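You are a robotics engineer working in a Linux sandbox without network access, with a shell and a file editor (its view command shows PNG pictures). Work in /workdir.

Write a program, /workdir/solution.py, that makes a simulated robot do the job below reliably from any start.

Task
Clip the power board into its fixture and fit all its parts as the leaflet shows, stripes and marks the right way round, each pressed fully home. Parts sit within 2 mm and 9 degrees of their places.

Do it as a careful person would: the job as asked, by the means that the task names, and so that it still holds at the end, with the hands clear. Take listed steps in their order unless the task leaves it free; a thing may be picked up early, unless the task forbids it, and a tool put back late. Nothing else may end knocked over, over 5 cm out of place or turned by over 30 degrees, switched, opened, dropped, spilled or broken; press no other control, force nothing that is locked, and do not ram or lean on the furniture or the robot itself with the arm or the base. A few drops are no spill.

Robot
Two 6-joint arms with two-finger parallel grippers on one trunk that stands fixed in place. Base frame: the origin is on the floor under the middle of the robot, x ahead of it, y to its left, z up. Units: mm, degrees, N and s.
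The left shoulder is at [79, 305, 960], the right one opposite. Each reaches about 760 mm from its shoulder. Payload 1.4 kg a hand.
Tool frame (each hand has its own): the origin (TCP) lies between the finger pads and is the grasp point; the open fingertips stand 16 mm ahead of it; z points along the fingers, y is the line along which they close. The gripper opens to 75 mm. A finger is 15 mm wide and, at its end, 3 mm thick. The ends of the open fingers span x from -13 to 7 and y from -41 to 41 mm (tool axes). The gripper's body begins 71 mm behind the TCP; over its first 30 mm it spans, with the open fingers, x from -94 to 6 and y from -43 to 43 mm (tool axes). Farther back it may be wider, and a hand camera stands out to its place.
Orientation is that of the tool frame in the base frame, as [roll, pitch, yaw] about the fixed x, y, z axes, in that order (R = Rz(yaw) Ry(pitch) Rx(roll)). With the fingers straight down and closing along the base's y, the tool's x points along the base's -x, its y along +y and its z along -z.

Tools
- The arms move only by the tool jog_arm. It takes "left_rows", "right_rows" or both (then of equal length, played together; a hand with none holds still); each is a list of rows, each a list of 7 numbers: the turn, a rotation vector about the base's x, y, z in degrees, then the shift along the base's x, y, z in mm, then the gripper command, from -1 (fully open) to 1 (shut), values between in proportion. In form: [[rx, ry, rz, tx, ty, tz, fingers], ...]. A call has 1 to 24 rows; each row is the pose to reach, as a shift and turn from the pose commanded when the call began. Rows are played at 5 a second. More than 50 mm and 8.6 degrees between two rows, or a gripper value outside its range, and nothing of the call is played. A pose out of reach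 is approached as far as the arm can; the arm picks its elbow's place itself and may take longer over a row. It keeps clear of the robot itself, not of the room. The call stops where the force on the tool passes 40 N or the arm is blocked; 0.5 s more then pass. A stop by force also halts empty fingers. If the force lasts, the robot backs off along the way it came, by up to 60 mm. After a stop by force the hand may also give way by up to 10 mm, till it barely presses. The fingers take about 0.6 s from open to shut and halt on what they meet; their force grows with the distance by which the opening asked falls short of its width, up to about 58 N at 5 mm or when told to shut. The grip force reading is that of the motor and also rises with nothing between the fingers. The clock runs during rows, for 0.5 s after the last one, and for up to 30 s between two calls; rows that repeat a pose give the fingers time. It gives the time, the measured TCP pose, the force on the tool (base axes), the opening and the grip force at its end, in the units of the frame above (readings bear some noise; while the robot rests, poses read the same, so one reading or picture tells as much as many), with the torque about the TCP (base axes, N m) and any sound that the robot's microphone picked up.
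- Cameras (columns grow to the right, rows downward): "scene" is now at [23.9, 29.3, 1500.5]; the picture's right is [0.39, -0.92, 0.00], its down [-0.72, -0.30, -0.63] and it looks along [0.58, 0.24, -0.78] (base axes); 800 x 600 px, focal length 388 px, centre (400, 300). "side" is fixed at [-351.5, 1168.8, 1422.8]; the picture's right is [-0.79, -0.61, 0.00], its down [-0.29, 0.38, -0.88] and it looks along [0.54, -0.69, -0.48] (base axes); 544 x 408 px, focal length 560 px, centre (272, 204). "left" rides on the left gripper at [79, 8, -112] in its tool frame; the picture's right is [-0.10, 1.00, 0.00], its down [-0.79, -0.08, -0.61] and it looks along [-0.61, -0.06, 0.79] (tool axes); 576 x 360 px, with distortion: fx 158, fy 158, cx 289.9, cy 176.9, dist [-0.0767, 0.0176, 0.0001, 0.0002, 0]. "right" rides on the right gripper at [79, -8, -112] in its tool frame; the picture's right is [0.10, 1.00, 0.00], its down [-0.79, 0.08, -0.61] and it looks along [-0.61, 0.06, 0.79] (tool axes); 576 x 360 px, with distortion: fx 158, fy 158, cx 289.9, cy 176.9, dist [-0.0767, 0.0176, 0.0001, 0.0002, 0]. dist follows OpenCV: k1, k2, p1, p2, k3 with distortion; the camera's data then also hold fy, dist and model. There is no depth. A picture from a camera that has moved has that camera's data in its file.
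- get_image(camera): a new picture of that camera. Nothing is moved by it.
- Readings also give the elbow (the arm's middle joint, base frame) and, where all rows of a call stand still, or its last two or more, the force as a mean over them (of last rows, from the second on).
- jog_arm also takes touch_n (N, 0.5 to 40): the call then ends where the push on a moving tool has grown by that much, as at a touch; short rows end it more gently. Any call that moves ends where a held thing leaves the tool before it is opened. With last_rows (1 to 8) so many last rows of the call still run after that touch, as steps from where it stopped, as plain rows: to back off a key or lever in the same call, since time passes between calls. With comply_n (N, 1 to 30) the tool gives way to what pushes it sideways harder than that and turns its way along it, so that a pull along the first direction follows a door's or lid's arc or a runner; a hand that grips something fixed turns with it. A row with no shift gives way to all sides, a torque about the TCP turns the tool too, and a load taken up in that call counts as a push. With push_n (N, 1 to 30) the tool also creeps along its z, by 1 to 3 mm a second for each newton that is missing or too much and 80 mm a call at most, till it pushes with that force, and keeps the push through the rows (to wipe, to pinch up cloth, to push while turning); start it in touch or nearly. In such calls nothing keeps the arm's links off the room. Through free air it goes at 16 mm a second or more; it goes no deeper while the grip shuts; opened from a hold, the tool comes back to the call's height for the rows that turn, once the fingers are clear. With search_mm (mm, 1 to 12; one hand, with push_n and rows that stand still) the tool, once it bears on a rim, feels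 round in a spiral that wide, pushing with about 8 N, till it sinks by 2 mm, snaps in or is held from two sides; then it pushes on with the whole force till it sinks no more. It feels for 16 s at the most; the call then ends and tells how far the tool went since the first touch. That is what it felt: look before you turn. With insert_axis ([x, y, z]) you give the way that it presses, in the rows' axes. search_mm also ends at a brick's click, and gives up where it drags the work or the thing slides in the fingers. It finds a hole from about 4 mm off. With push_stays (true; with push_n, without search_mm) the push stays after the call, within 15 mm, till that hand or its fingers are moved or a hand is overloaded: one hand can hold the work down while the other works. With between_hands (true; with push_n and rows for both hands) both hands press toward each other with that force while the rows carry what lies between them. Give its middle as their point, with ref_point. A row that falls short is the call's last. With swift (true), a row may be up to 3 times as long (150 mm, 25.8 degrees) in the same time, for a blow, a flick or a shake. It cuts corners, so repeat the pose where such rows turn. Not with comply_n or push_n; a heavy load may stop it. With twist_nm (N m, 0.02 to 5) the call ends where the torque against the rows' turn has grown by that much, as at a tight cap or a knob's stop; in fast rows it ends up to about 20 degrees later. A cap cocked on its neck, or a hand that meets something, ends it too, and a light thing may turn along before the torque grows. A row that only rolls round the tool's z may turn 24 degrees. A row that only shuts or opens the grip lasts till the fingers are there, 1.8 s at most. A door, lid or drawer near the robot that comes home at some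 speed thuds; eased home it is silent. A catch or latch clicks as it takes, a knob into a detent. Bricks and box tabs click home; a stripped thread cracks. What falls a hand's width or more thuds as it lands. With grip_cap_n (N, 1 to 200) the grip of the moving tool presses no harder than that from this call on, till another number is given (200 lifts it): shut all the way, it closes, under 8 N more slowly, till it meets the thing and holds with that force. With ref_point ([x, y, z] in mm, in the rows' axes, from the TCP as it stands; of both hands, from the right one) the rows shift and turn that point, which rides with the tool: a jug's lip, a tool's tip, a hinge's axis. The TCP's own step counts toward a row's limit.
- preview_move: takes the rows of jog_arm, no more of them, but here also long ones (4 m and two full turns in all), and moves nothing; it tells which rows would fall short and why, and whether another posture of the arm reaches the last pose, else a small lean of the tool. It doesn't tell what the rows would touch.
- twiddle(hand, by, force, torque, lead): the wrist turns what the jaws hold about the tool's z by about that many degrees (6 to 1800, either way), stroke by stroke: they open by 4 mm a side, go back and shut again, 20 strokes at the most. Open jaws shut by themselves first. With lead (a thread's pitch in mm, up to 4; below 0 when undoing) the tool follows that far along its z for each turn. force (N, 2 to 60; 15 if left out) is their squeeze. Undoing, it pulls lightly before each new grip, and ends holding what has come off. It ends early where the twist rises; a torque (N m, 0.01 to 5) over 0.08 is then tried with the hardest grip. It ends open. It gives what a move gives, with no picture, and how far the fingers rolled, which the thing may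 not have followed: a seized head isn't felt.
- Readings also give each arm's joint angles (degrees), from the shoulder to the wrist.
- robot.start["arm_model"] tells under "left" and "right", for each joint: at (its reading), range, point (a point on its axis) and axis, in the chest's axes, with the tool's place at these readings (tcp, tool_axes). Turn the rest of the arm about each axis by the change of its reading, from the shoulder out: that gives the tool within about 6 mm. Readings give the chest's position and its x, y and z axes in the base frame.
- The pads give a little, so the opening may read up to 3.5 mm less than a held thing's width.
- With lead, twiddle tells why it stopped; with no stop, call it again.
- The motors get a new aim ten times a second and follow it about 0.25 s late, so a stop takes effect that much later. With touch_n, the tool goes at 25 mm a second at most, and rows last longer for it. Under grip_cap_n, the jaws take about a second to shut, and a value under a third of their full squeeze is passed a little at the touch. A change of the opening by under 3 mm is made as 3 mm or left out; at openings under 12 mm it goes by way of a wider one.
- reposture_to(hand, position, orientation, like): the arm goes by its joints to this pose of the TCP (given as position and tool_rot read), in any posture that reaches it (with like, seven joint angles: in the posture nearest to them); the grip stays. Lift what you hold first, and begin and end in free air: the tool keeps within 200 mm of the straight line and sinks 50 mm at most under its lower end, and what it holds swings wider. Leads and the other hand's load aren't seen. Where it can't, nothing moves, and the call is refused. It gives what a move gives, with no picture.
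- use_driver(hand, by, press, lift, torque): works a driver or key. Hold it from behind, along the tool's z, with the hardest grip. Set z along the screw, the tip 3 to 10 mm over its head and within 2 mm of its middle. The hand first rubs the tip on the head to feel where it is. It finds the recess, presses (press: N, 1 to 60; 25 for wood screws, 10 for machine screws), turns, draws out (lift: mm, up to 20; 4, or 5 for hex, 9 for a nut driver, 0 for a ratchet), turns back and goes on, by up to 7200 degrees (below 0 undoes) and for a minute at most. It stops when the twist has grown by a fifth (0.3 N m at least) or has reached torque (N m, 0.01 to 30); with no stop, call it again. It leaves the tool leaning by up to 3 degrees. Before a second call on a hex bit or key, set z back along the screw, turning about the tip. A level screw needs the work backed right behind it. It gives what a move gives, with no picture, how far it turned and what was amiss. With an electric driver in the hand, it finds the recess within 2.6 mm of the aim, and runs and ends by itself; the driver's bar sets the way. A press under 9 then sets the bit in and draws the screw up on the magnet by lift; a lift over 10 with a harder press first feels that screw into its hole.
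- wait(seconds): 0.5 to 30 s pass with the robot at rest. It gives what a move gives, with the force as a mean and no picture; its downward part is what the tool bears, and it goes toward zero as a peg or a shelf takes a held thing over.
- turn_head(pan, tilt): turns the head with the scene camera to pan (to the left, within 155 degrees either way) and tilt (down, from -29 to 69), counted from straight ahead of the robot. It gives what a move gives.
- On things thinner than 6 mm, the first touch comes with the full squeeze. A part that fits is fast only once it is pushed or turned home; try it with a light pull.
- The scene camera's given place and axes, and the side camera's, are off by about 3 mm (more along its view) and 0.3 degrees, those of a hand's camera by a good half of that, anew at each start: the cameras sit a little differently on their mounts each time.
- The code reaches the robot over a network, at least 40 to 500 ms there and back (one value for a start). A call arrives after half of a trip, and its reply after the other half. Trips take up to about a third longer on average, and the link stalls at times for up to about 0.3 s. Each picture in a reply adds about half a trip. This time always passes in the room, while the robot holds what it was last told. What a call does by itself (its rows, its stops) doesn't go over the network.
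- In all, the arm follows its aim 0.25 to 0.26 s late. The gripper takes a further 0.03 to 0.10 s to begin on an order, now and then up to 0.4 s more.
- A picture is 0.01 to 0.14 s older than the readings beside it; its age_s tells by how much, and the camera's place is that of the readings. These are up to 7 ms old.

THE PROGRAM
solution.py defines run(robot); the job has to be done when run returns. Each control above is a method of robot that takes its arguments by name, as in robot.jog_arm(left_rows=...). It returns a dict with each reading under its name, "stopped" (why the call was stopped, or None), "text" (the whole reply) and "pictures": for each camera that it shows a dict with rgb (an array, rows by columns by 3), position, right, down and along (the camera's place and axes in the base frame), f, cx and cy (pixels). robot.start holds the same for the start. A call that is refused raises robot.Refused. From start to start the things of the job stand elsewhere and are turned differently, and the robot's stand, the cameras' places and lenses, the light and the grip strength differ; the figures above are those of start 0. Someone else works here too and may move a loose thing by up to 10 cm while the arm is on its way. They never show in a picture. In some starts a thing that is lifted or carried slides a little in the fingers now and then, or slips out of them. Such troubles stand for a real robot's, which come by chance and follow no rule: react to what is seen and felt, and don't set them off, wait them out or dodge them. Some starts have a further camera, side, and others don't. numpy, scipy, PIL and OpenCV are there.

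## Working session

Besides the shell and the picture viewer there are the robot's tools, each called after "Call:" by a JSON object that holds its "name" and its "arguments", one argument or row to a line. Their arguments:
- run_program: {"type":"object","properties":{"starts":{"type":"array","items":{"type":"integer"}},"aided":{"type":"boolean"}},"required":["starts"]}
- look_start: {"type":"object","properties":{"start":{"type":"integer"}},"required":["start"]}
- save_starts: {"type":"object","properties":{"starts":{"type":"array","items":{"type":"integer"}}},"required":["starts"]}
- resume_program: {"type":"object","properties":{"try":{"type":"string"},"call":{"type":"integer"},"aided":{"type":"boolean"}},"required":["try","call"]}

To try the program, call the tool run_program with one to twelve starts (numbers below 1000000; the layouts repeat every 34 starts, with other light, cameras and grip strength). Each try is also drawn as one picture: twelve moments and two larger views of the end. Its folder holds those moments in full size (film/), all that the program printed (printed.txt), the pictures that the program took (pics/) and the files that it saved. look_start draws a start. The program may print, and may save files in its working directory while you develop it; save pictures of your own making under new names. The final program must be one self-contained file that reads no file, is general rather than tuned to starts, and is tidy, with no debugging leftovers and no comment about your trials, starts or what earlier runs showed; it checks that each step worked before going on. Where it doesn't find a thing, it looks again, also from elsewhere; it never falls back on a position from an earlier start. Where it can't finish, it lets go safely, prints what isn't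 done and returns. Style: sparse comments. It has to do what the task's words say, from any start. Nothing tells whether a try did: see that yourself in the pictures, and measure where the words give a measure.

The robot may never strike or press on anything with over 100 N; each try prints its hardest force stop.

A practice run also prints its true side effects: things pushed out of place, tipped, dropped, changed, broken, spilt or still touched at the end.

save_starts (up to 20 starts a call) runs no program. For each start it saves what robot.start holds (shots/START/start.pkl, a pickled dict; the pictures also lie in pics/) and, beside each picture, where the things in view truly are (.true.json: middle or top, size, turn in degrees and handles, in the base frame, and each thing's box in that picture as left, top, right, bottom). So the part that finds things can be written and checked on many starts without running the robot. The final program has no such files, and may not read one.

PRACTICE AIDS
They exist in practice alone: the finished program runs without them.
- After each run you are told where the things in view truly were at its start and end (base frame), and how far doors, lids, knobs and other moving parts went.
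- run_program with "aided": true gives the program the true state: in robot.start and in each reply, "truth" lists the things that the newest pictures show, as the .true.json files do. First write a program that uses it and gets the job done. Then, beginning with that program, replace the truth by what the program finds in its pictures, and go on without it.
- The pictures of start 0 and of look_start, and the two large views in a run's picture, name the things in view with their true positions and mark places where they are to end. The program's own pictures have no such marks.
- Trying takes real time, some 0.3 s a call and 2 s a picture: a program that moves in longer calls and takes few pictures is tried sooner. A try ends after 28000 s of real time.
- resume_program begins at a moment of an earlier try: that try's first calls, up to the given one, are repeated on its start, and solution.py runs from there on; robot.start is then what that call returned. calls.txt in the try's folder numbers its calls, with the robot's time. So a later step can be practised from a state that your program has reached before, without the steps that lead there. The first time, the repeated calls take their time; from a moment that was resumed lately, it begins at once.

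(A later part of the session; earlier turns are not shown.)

```bash
cd /workdir && wc -l src/*.py
```

```text
   195 src/a_geometry.py
   422 src/b_models.py
   377 src/c_vision.py
   269 src/d_robot.py
   123 src/e_grasps.py
   283 src/f_cell.py
   250 src/g_find.py
   137 src/h_plan.py
   268 src/i_work.py
   207 src/j_job.py
  2531 total
```

```bash
cd /workdir && cat src/f_cell.py src/g_find.py
```

```text
# ---------------------------------------------------------------- the bench: looking and moving about

SURE = 60


class View:
    """A picture from a hand's camera, good until something moves."""

    def __init__(self, bench, arm):
        self.bench, self.arm, self.shot = bench, arm, bench.rig.picture(arm.hand)

    def picture(self, thing=None):
        return Picture(self.shot.lens, self.shot.rgb, self.arm.tool @ self.arm.seat, self.bench.in_the_way(thing, self.arm))

    def expect(self, thing, T):
        """How the errors shift a thing against the camera, and how unsure that makes its place in the picture."""
        arm, belief = self.arm, self.bench.belief
        camera = adjoint(inv(arm.seat)) @ arm.effect() + belief.effect(arm, np.eye(6), 18)
        H = thing.effect() - adjoint(inv(T) @ arm.tool @ arm.seat) @ camera
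        middle = thing.model.middle
        sight = apply(inv(T) @ arm.tool @ arm.seat, (0, 0, 0)) - middle
        size = thing.model.box.half.max()
        noise = spread(0.15, 0.08 + 8 / size, pose(None, middle))
        noise[:3, :3] += np.outer(sight, sight) * (thing.kind.vague / size) ** 2
        return H, H @ belief.cov @ H.T + noise

    def measure(self, thing, start=None):
        picture, T, model = self.picture(thing), thing.world, thing.model
        cov, size = self.expect(thing, T)[1], model.box.half.max()
        points, root = np.r_[[model.middle], model.box.corners], np.linalg.cholesky(cov)
        moves = np.array([picture.project(apply(T @ twist(d), points)) - picture.project(apply(T, points)) for d in root.T])
        doubt, starts = np.median(np.sqrt((moves ** 2).sum((0, 2)))), [start]
        scales = [s for s in (4, 2.5, 1.5, 0.8) if s < doubt and s < 0.12 * size] + [0, 0]
        if start is None and doubt > 0.8 + 1.2 * scales[0]:
            sight = thing.middle - self.arm.eye
            search = Search(picture, thing.middle, norm(model.box.half), min(2.5 * doubt * norm(sight) / picture.lens.f, 60), sight)
            for _, found in search.best(model, [T @ pose(rz(a)) for a in ((-0.1, 0, 0.1) if size > 90 else (0,))], 1):
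                J, off = moves[:, 0], picture.project(apply(found, model.middle)) - picture.project(thing.middle)
                starts += [found if size > 90 else T @ twist(root @ J @ np.linalg.solve(J.T @ J + 0.1 * np.eye(2), off))] * int(norm(off) > 1.5)
        return max((fit(picture, model, T, cov, scales, start) for start in starts), key=lambda found: found.gain)

    def accept(self, thing, found):
        H, cov = self.expect(thing, thing.world)
        self.bench.belief.update(H, cov, found.cov, untwist(inv(thing.world) @ found.T))
        thing.eyes.append(apply(inv(thing.world), self.arm.eye))

    def weigh(self, part):
        """Counts the picture for and against the other ways in which a part may be turned."""
        picture, T, loose = self.picture(part), part.world, spread(1, 4, pose(None, part.model.middle))
        cov, ways = self.expect(part, T)[1] + loose, [(np.eye(4), 0.0)] + part.rivals
        starts, fits = [self.measure(part).T], [Estimate(T, cov, gain=-np.inf)] * len(ways)
        for start in starts:
            anew = [fit(picture, part.model, T @ F, carried(cov, inv(F)), (0.7, 0, 0), start @ F) for F, _ in ways]
            fits = [max(pair, key=lambda found: found.gain) for pair in zip(fits, anew)]
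            best = int(np.argmax([found.gain for found in fits]))
            if best and len(starts) < 2:
                starts.append(fits[best].T @ inv(ways[best][0]))
        scores = np.array([score + found.gain - (0 if part.holder else 30 * part.kind.oddity(found.T)) for (_, score), found in zip(ways, fits)])
        best = int(np.argmax(scores))
        self.bench.weighed(part, ways, fits)
        if fits[best].match < 0.4:
            return
        F = ways[best][0]
        part.rivals = [(inv(F) @ way, score - scores[best]) for k, ((way, _), score) in enumerate(zip(ways, scores))
                       if k != best and score > scores[best] - SURE]
        if best:
            part.put(part.T @ F, carried(self.bench.belief.of(part) + loose, inv(F)), part.holder)

    def observe(self, thing, least=0.5):
        found = self.measure(thing)
        seen = found.match + min(found.presence, 0.8) / 2 > least + 0.3 and found.presence > 0.2
        if seen:
            self.accept(thing, found)
        self.bench.note(self, thing, found)
        return seen

    def take_bearings(self):
        """Corrects the arm by the board, if enough of that is in sight."""
        board = self.bench.board
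        P = apply(inv(self.arm.tool @ self.arm.seat) @ board.T, [(x, y, 0) for x in (-70, 0, 70) for y in (-45, 0, 45)])
        inside = (np.abs(P[:, :2]) < P[:, 2:] * (1.7, 1.1)).all(1)
        return inside.sum() > 4 and unit(self.arm.eye - board.middle)[2] > 0.35 and self.observe(board, 0.55)

    def outline(self, part):
        """Where a part that the camera's own hand holds is in the picture."""
        picture = self.picture(part)
        found = fit(picture, part.model, part.world, part.doubt((2.5, 0.3, 2.5), (0.5, 6, 0.5)))
        self.bench.note(self, part, found)
        return picture.project(apply(found.T, part.model.hull))


def hidden(model, T, cameras, blockers):
    """The share of a thing that is out of each camera's sight."""
    spots = apply(T, model.middle + CORNERS * model.box.half * 0.6)
    lines = spots[:, None] + (cameras[:, None, None] - spots[:, None]) * np.geomspace(0.05, 0.9, 12)[:, None]
    blocked = clearance(pose(None, lines.reshape(-1, 3)), np.array([(0, 0, 0, 1.5)]), blockers, 1.0) < 0
    return blocked.reshape(lines.shape[:3]).any(2).mean(1)


def parking(hand):
    s = SIDE[hand]
    return inverse(hand, pose(aim(75 * s, 10), (150, 610 * s, 1000)))


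class Bench:
    """The arms among the things on the table."""

    def __init__(self, robot):
        self.rig = Rig(robot)
        self.arms, self.belief = self.rig.arms, self.rig.belief
        self.fixture, self.board, self.clips, self.mounted = None, None, {}, False
        self.parts, self.furniture, self.hiders, self.unknown = [], [], [], []

    def note(self, view, thing, found):
        pass

    def weighed(self, part, ways, fits):
        pass

    def held(self, arm):
        return next((thing for thing in [self.board] + self.parts if thing and thing.holder is arm), None)

    def loose(self, *skip):
        return [(thing.model, thing.world) for thing in [self.board] + self.parts if thing and thing not in skip]

    def clip_poses(self):
        return [(CLIP, self.fixture.T @ wing(pivot, turn)) for pivot, turn in self.clips.items()]

    def hands(self, *skip):
        return [(gripper(arm.hand, round(arm.gap)), arm.tool) for arm in self.arms.values() if arm not in skip]

    def in_the_way(self, thing, arm):
        """What may hide a thing from an arm's camera."""
        hands = self.hands(arm) + [(gripper(arm.hand, round(arm.gap), False), arm.tool)]
        if thing is self.fixture:
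            return hands + self.loose()
        return hands + self.loose(thing, self.board) + (self.clip_poses() if thing is self.board else [])

    def obstacles(self, *skip):
        bolted = [(FIXTURE, self.fixture.T)] + self.clip_poses() if self.fixture else []
        return [(PLINTH, np.eye(4))] + self.furniture + self.hiders + self.unknown + bolted + self.loose(*skip)

    def room(self, arm, poses, alone=False):
        """Clearance of a hand and its load at some poses; alone, the other arm doesn't count."""
        load, balls, other = self.held(arm), bulk(arm.hand, round(max(arm.gap, arm.opening))), self.arms[OTHER[arm.hand]]
        if load:
            balls = np.r_[balls, rim(load.model, load.T)]
        obstacles = self.obstacles(load) + ([] if alone else self.hands(arm))
        room = np.minimum(clearance(poses, balls, obstacles, 40.0), height(poses, balls))
        q = arm.joints(poses)
        return np.min([room, berth(arm.hand, q) + 22] + ([] if alone else [apart(arm.hand, q, other.q)]), 0)

    def route(self, arm, goal):
        """Rows that lead to some joint angles over everything, slower where there is little room."""
        start, end, best = arm.tool, arm.poses(goal), None

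        def via(T, h, way):
            home = unit((150, 250 * SIDE[arm.hand], 0) - T[:3, 3] * (1, 1, 0))
            return shifted(T, h * (UP, UP + home, 0.3 * UP - T[:3, 2])[way])

        for rise, fall, way in ((0, 0, 0), (40, 0, 0), (0, 40, 0), (40, 40, 0), (0, 70, 2), (70, 70, 2), (90, 90, 0), (70, 70, 1),
                                (150, 150, 0), (130, 130, 1), (130, 130, 2)):
            stops = [via(T, h, way) for T, h in ((start, rise), (end, fall)) if h]
            stops = [arm.q, *map(arm.joints, stops), goal]
            stops = np.clip(stops, *LIMITS.T)
            path = np.concatenate([stops[:1]] + [np.linspace(a, b, int(deg(np.abs(b - a).max()) / 2) + 5)[1:] for a, b in zip(stops, stops[1:])])
            poses = arm.poses(path)
            room, P = self.room(arm, poses), poses[:, :3, 3]
            need = np.minimum(np.minimum(room[0] + 0.3 * norm(P - P[0], axis=1), room[-1] + 0.3 * norm(P - P[-1], axis=1)) - 2, 25)
            if best is None or (room - need).min() > best[0]:
                best = (room - need).min(), path, poses, room
            if best[0] >= 0:
                break
        if best[0] < -3:
            return None
        _, path, poses, room = best
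        pace = np.clip(1.2 * room[1:], 10, 42)
        rows = np.r_[0, np.cumsum(np.maximum(norm(np.diff(poses[:, :3, 3], axis=0), axis=1), 6 * angle(poses[1:], poses[:-1])) / pace + 1e-6)]
        at = np.linspace(0, rows[-1], math.ceil(rows[-1]) + 1)[1:]
        return np.stack([np.interp(at, rows, q) for q in path.T], 1)

    def travel(self, arm, goal, opening=None):
        """Takes a hand to a pose, or to joint angles; the other arm makes way if it has to."""
        goal, other = goal if goal.ndim == 1 else arm.joints(goal), self.arms[OTHER[arm.hand]]
        arm.opening = arm.opening if opening is None else opening
        for last in (False, True):
            path = self.route(arm, goal)
            if path is not None and arm.follow([*path, goal]):
                moved = np.abs(path[-1] - path[max(len(path) - 3, 0)]) > rad(1)
                arm.droop = np.clip(arm.droop + 0.15 * moved * (goal + BACKLASH * arm.lag - arm.q), -0.008, 0.008)
                return
            if last or self.held(other) or np.abs(goal - parking(arm.hand)).max() < 0.01:
                break
            self.park(other)
        raise Trouble(f"the {arm.hand} arm has no clear way")

    def park(self, arm):
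        if np.abs(arm.q - parking(arm.hand)).max() > 0.1:
            self.travel(arm, parking(arm.hand))

    def make_way(self, arm, place):
        """Parks the other arm if it is near a place."""
        other = self.arms[OTHER[arm.hand]]
        if norm((np.r_[limbs(other.hand, other.q), [other.tip]] - place)[:, :2], axis=1).min() < 190:
            self.park(other)

    def viewpoints(self, arm, place, distances, yaws, leans, rolls=(0,), offs=(12,), asides=(0,)):
        """Reachable tool poses from which the camera sees a place, clear of its own fingers."""
        radial = deg(math.atan2(place[1] - 300 * SIDE[arm.hand], place[0] - 60))
        distance, yaw, lean, roll, off, aside = (g.ravel() for g in np.meshgrid(distances, np.add(yaws, radial), leans, rolls, offs, asides))
        R, sight = aim(yaw, lean, roll), distance[:, None] * (ry(rad(-off)) @ rx(rad(aside)) @ UP)
        poses = pose(R, place - (R @ (mount(arm.hand)[:3, 3] + sight)[..., None])[..., 0])
        return poses[(slack(arm.hand, arm.joints(poses)) > 6) & (height(poses, bulk(arm.hand, 75)) > 25)]

    def vantages(self, arm, thing):
        """Poses for a good look at a thing that adds to the last one, the best first."""
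        place, T, size = thing.middle, thing.world, max(norm(thing.model.box.half) / 50, 1)
        poses = self.viewpoints(arm, place, np.array((120, 160, 210, 270)) * size ** 0.5, range(-90, 91, 30), range(-10, 56, 13),
                                offs=(0, 17), asides=(-30, 0, 30))
        cameras = apply(poses, arm.seat[:3, 3])
        far = norm(place - cameras, axis=1)
        sight = (place - cameras) / far[:, None]
        cost = far / 110 / size + 0.3 * np.abs(arm.joints(poses) - arm.q).max(1) + np.maximum(sight[:, 2] + 0.5, 0) * 3
        cost += 0.6 * np.maximum(sight @ T[:3, 2] + 0.4, 0) + sum(2 * (sight @ unit(place - apply(T, eye))) ** 2 for eye in thing.eyes[-1:])
        uv = self.rig.lenses[arm.hand].project(apply(inv(poses @ arm.seat), apply(T, thing.model.box.corners)))
        cost += np.maximum(np.abs(uv - self.rig.lenses[arm.hand].centre) - (230, 155), 0).max((1, 2)) / 20
        cost += 3 * hidden(thing.model, T, cameras, self.loose(thing, self.board) + self.unknown + self.hiders[:1])
        return poses[np.argsort(cost)]

    def face(self, arm, thing, shun=()):
        """Takes a hand's camera to a good look at a thing, keeping off some shapes; tells whether there is one."""
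        poses, busy = self.vantages(arm, thing)[:200], self.held(self.arms[OTHER[arm.hand]]) is not None
        room = np.minimum(self.room(arm, poses, not busy), clearance(poses, bulk(arm.hand, round(arm.gap)), shun)) if len(poses) else []
        for last in (busy, True):
            for T in poses[np.greater(room, 24)][:8]:
                if self.route(arm, arm.joints(T)) is not None:
                    self.travel(arm, T)
                    return True
            if last:
                return False
            self.park(self.arms[OTHER[arm.hand]])

    def seat_camera(self, arm):
        """Finds how the camera sits, and how sharp it is, from its view of the open fingers."""
        view, cov = View(self, arm), self.belief.of(arm)[18:, 18:]
        shot, model = view.shot, fingers(round(arm.gap))
        picture = Picture(shot.lens, shot.rgb, arm.seat, [(Model([Solid("black", (-100, 30), 80, (-90, -38))]), np.eye(4))])
        J = -adjoint(arm.seat)
        cov = J @ cov @ J.T + spread(0.1, 0.03)
        found = fit(picture, model, np.eye(4), cov, (2, 1, 0, 0))
        if found.match > 0.6:
            self.belief.update(self.belief.effect(arm, J, 18), cov, found.cov, untwist(found.T))
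            self.focus(Picture(shot.lens, shot.rgb, picture.camera, picture.others), model, found.T)
        return found.match > 0.6

    @staticmethod
    def focus(picture, model, T):
        def match(softness):
            picture.lens.softness = softness
            return fit(picture, model, T, spread(0.2, 0.05), (0,)).match
        picture.lens.softness = max((0.45, 0.6, 0.75, 0.9, 1.1, 1.35), key=match)

    def calibrate(self, arm):
        """Learns an arm's errors by looking at the fixture from several sides."""
        place = self.fixture.T[:3, 3]
        poses = self.viewpoints(arm, place, (240, 330), range(-75, 76, 25), (-10, 10, 30, 50), (-20, 0, 20))
        joints = arm.joints(poses[(poses[:, 2, 3] > TABLE + 120) & (self.room(arm, poses, True) > 25)])
        picks = [int(np.argmin(norm(joints - joints.mean(0), axis=1)))]
        while len(picks) < min(7, len(joints)):
            picks.append(int(np.argmax(norm(joints[:, None] - joints[picks], axis=2).min(1))))
        seated, seen, first = False, 0, picks[0]
        while picks:
            pick = first if first in picks else min(picks, key=lambda k: np.abs(joints[k] - arm.q).max())
            picks.remove(pick)
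            self.travel(arm, joints[pick], 75)
            seated = seated or self.seat_camera(arm)
            seen += View(self, arm).observe(self.fixture, 0.45)
            if seen < 3:
                self.belief.blur(arm, spread(2.0, 0.2))
        if seen < 4:
            raise Trouble(f"the {arm.hand} camera can't make out the fixture")


# ---------------------------------------------------------------- finding the things

class Map:
    """The table as a picture shows it, redrawn from straight above."""

    STEP = 2.0
    LEVEL = TABLE + 9
    LENS = Lens({"f": 5000 / STEP, "cx": 420, "cy": 210, "rgb": np.zeros((420, 840))})
    CAMERA = pose(np.array([[0, -1, 0], [-1, 0, 0], [0, 0, -1]]), (500, 0, LEVEL + 5000))
    POINTS = apply(CAMERA, 5000 * LENS.rays((0, 0, 840, 420)))

    def __init__(self, picture):
        self.source, self.uv = picture, picture.project(self.POINTS).astype(np.float32)
        whole = (0, 0, picture.lens.width, picture.lens.height)
        self.free = ~grow(np.isfinite(nearest(picture, whole)), 2)
        self.shown = (self.warp(self.free) > 0.99) & (norm(self.POINTS - picture.camera[:3, 3], axis=2) < 1.9 * (picture.camera[2, 3] - TABLE))
        rgb = self.warp(picture.rgb)
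        hues = shades(blur(rgb, 1.5))[..., :2]
        bluish = self.shown & (hues[..., 1] < -10)
        self.colour = np.median(rgb[bluish], 0) if bluish.any() else np.zeros(3, np.float32)
        self.plain = self.shown & (norm(hues - shades(self.colour)[:2], axis=2) < 0.55 * norm(shades(self.colour)[:2]))
        self.picture = Picture(self.LENS, np.where(self.shown[..., None], rgb, self.colour), self.CAMERA)

    def warp(self, img):
        return cv2.remap(img.astype(np.float32), self.uv, None, cv2.INTER_LINEAR)

    @classmethod
    def at(cls, img, places):
        u, v = np.clip(cls.LENS.project(apply(inv(cls.CAMERA), places)).round().astype(int), 0, (839, 419)).T
        return img[v, u]

    def table(self):
        """The table's top, with all that is on it."""
        _, labels, stats, _ = cv2.connectedComponentsWithStats(cv2.erode(self.plain.astype(np.uint8), np.ones((5, 5))))
        largest = 1 + np.argmax(stats[1:, cv2.CC_STAT_AREA])
        hull = cv2.convexHull(cv2.findNonZero((labels == largest).astype(np.uint8)))
        return cv2.fillConvexPoly(np.zeros(labels.shape, np.uint8), hull, 1) > 0

    def locate(self, model, level, yaws, tilt=0.1, keep=2):
        """Where a flat thing lies."""
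        middle = self.CAMERA[:3, 3] * (1, 1, 0) + level * UP
        poses = [pose(rz(rad(yaw)), middle) for yaw in yaws]
        found = Search(self.picture, middle, norm(model.box.half), 800).best(model, poses, keep)
        fits = [fit(self.source, model, T, spread((8, 8, tilt), (tilt, tilt, 6)), (2.5, 1.5, 0.8, 0)) for _, T in found]
        return max(fits, key=lambda e: e.gain, default=Estimate(poses[0], None))

    def oddness(self, things):
        """How much each spot differs from the bare table and the big things on it."""
        seen = self.source.rgb.astype(np.float32)
        drawn, cover = np.zeros_like(seen), np.zeros(seen.shape[:2], bool)
        for model, T in things:
            c = fit(self.source, model, T, spread(2, 0.4), (1, 0, 0)).last
            if c:
                drawn[c.cut][c.region], cover[c.cut][c.region] = c.drawn[c.region], True
        table = np.where((cover | ~self.free)[..., None], fill_in(seen, self.free & ~cover, 8), seen).astype(np.uint8)
        size = 2 * int(40 * self.source.lens.f / (self.source.camera[2, 3] - TABLE)) + 1
        expected, seen = blur(np.where(cover[..., None], drawn, cv2.medianBlur(table, size)).astype(np.float32), 0.6), blur(seen, 0.6)
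        shadow = np.clip(seen.sum(2) / (expected.sum(2) + 1), 0.5, 1)[..., None]
        expected, seen, around = shades(expected * shadow), shades(seen), np.ones((3, 3))
        more, less = np.maximum(seen - cv2.dilate(expected, around), 0), np.maximum(cv2.erode(expected, around) - seen, 0)
        return self.warp(norm(more + less, axis=2)) * self.shown

    def blobs(self, oddness, least):
        """The places where something seems to lie, the plainest first."""
        within = np.hypot(self.POINTS[..., 0] - 60, np.abs(self.POINTS[..., 1]) - 300) < 770
        strength, places = blur(np.minimum(oddness, 30) * within, 2.5), []
        while strength.max() > least and len(places) < 25:
            spot = cv2.minMaxLoc(strength)[3]
            weight = cv2.circle(np.zeros_like(strength), spot, 11, 1, -1) * strength ** 2
            places.append(np.tensordot(weight, self.POINTS, 2) / weight.sum())
            cv2.circle(strength, spot, 15, 0, -1)
        return places


class Scout(Bench):
    def nearer(self, place):
        return self.arms["left" if place[1] > 0 else "right"]

    def bodies(self):
        """What hides the table from a camera: the robot, and the parts that are known."""
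        arms = [(Model([Solid("black", *[near(c, 55) for c in P]) for P in limbs(arm.hand, arm.q)[:-2]]), np.eye(4)) for arm in self.arms.values()]
        return [(PLINTH, np.eye(4))] + arms + self.hands() + self.loose(self.board)

    def find_fixture(self, view):
        found = view.locate(OPEN_FIXTURE, TABLE + 11.1, range(-130, -45, 8))
        if found.match < 0.4:
            raise Trouble("the fixture is not to be seen")
        level = pose(rz(heading(found.T)), (*found.T[:2, 3], TABLE + 11.1))
        self.fixture = Thing(self.belief, "fixture", Kind(OPEN_FIXTURE), level, spread(0.01, 0.001))
        self.clips = dict.fromkeys(PIVOTS, 0)

    def find_board(self, view):
        found = view.locate(BOARD.model, TABLE + 18, range(0, 360, 10), 6, 3)
        if found.match < 0.3:
            raise Trouble("the board is not to be seen")
        self.board = Thing(self.belief, "board", BOARD, found.T, spread(6, 4))
        self.board.rivals = [(pose(rz(math.pi)), 0.0)]

    def find_leaflet(self, picture):
        F, found = self.fixture.T, []
        for x in (-120, 0, 120):
            poses = [pose(F[:3, :3] @ rz(rad(turn)), apply(F, (x, 240, TABLE - F[2, 3]))) for turn in range(-30, 31, 6)]
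            found += Search(picture, apply(poses[5], LEAFLET.middle), 280, 100).best(LEAFLET, poses, 1)
        fits = [fit(picture, LEAFLET, T, spread((12, 12, 0.1), (0.5, 0.1, 4)), (4, 2.5, 1.5, 0.8)) for _, T in found]
        self.furnished(fits)
        return [(LEAFLET, e.T) for e in sorted(fits, key=lambda e: -e.gain)[:1] if e.match > 0.3]

    def furnished(self, finds):
        pass

    def survey(self, pan=0, least=13):
        """Goes over the whole table with the head's camera; gives the places where unknown things lie."""
        for arm in self.arms.values():
            self.park(arm)
        self.rig.take(self.rig.robot.turn_head(pan=pan, tilt=56))
        return self.chart(self.rig.picture("scene"), least)

    def chart(self, picture, least):
        picture.others = self.bodies()
        view = Map(picture)
        self.top = view.table()
        if not self.fixture:
            self.find_fixture(view)
        if not self.board:
            self.find_board(view)
        self.hiders = self.find_leaflet(picture)
        picture.others = picture.others + self.hiders
        self.furniture, ahead = [], deg(heading(self.fixture.T))
        for model, span in zip(PLATES + (REST,) * self.mounted, (45, 90, 90)):
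            rest = Map(Picture(picture.lens, picture.rgb, picture.camera, picture.others + self.flats()))
            found = rest.locate(model, TABLE, ahead + np.arange(-span, span, 9))
            self.furnished([found])
            if found.match > 0.4:
                self.furniture.append((model, found.T))
        if not self.mounted:
            self.hiders.append((Model([Solid("white", 140, 105, (-40, -3))]), self.board.T))
        picture.others = self.bodies() + self.hiders
        view = Map(picture)
        oddness = view.oddness(self.flats()) * self.top
        self.plain = cv2.distanceTransform((self.top & view.plain & (oddness < 9)).astype(np.uint8), cv2.DIST_L2, 3) * Map.STEP
        self.charted(view, oddness)
        return view.blobs(oddness, least)

    def charted(self, *a):
        pass

    def flats(self):
        return self.furniture + [(FIXTURE, self.fixture.T), (BOARD.model, self.board.T)] + self.clip_poses()

    def bare(self, spots):
        return Map.at(self.plain, spots) > 27

    def ground(self, place, radius):
        """The lowest and the highest level that a thing at some place may lie on."""
        ring = np.array([(r * math.cos(a), r * math.sin(a)) for r in (0, radius / 2, radius) for a in rad(range(0, 360, 45))])
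        levels = np.arange(TABLE, TABLE + 25, 0.5)
        P = np.dstack([np.broadcast_to((place[:2] + ring)[:, None], (len(ring), len(levels), 2)), np.tile(levels, (len(ring), 1))])
        inside = np.any([model.distance(apply(inv(T), P)) < 0.25 for model, T in self.flats() if model is not CLIP], 0)
        tops = np.where(inside, levels, TABLE).max(1)
        return tops.min(), tops.max()

    def guesses(self, picture, place, name, reach):
        """The poses in which a kind of part would explain a picture best, with the doubt that goes with each."""
        kind = KINDS[name]
        size, found = norm(kind.model.box.half), []
        low, high = self.ground(place, size)
        level, uneven = (low + high) / 2, min(high - low, 10)
        search = Search(picture, np.r_[place[:2], level + size / 2], size, reach)
        for k, (gain, T) in enumerate(search.best(kind.model, lying(kind.rests, place, level), 8)):
            gain, T = search.climb(kind.model, gain, T, range(0 if uneven > 2 and k < 4 else 2, 3))
            cov = spread((5, 5, 3 + uneven / 2), (5 + uneven / 2, 5 + uneven / 2, 8), pose(T[:3, :3].T, kind.model.middle))
            cov += spread(0, 30 * (np.arange(3) == kind.axis))
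            estimate = fit(picture, kind.model, T, cov, (1.2, 0.7, 0, 0))
            found.append(((estimate.gain + gain) * (1 - 0.2 * kind.oddity(estimate.T)), estimate, T, cov))
        return sorted(found, key=lambda guess: -guess[0])

    def missing(self):
        return [name for name in KINDS if sum(part.name == name for part in self.parts) < sum(slot.kind == name for slot in SLOTS)]

    def identify(self, view, place):
        """Takes stock of the part that a view shows at a place, if there is one."""
        picture, level = view.picture(), np.mean(self.ground(place, 15))
        search = Search(picture, np.r_[place[:2], level + 12], 30, 18)

        def likeness(name):
            kind = KINDS[name]
            return max((gain for gain, _ in search.best(kind.model, lying(kind.rests[:6:2], place, level, 30), 1)), default=0)

        likely = {name: likeness(name) for name in KINDS}
        names = [name for name in sorted(likely, key=likely.get)[-2:] if likely[name] > 0.5 * max(likely.values())]
        found = {name: guesses for name in names if (guesses := self.guesses(picture, place, name, 18))}
        self.identified(view, place, found, likely)
        name = max(found, key=lambda n: found[n][0][0], default=None)
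        if name in self.missing() and not self.belongs(picture, found[name][0][1]):
            part = Thing(self.belief, name, KINDS[name], pose(None, place), np.eye(6))
            if self.recognise(view, part, found[name]):
                self.parts.append(part)

    def belongs(self, picture, found):
        """Whether what looks like a part is as well explained by one of the big things."""
        whole = np.zeros(picture.rgb.shape[:2])
        for model, T in self.flats():
            if found.last and model.distance(apply(inv(T), found.T[:3, 3])) < 30:
                c = fit(picture, model, T, spread(3, 4 if model is CLIP else 0.6), (2, 1, 0, 0)).last
                if c:
                    whole[c.cut] = np.maximum(whole[c.cut], c.gains)
        return not found.last or np.minimum(whole[found.last.cut], found.last.gains).clip(0).sum() > 0.6 * found.last.gains.clip(0).sum()

    def recognise(self, view, part, guesses):
        """Takes the best guess for a part's pose, if it is good, and keeps the others in mind."""
        if not guesses or guesses[0][1].match < 0.4 or guesses[0][1].presence < 0.45:
            return False
        (_, best, T, cov), kind = guesses[0], part.kind
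        part.put(T, cov)
        view.accept(part, view.measure(part, best.T))
        part.rivals = []
        part.suspect(kind.flips + [inv(best.T) @ other.T for _, other, _, _ in guesses[1:]], 0)
        view.weigh(part)
        return True

    def identified(self, *a):
        pass

    def in_fixture(self, place):
        return (np.abs(apply(inv(self.fixture.T), place)[:2]) < (140, 100)).all()

    def inspect(self, places):
        """Takes a close look at the places that no known part accounts for; till the board is in, only in the fixture."""
        self.unknown = [(LUMP.model, pose(None, (*place[:2], TABLE))) for place in places]
        while self.missing():
            efforts = [self.effort(T[:3, 3]) + 30 * k if self.mounted or self.in_fixture(T[:3, 3]) else np.inf for k, (_, T) in enumerate(self.unknown)]
            if not np.isfinite(efforts).any():
                return
            model, T = self.unknown.pop(int(np.argmin(efforts)))
            place, arm = apply(T, model.middle), self.nearer(T[:3, 3])
            if any(part.model.distance(apply(inv(part.world), place)) < 9 for part in self.parts):
                continue
            lump = Thing(Belief(), "lump", LUMP, T, np.eye(6))
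            self.make_way(arm, place)
            if self.face(arm, lump, shun=[(model, T)]):
                self.identify(View(self, arm), place)
        self.unknown = []

    def effort(self, place):
        return norm(self.nearer(place).tip - place)

    def take_stock(self):
        self.inspect(self.survey())
```

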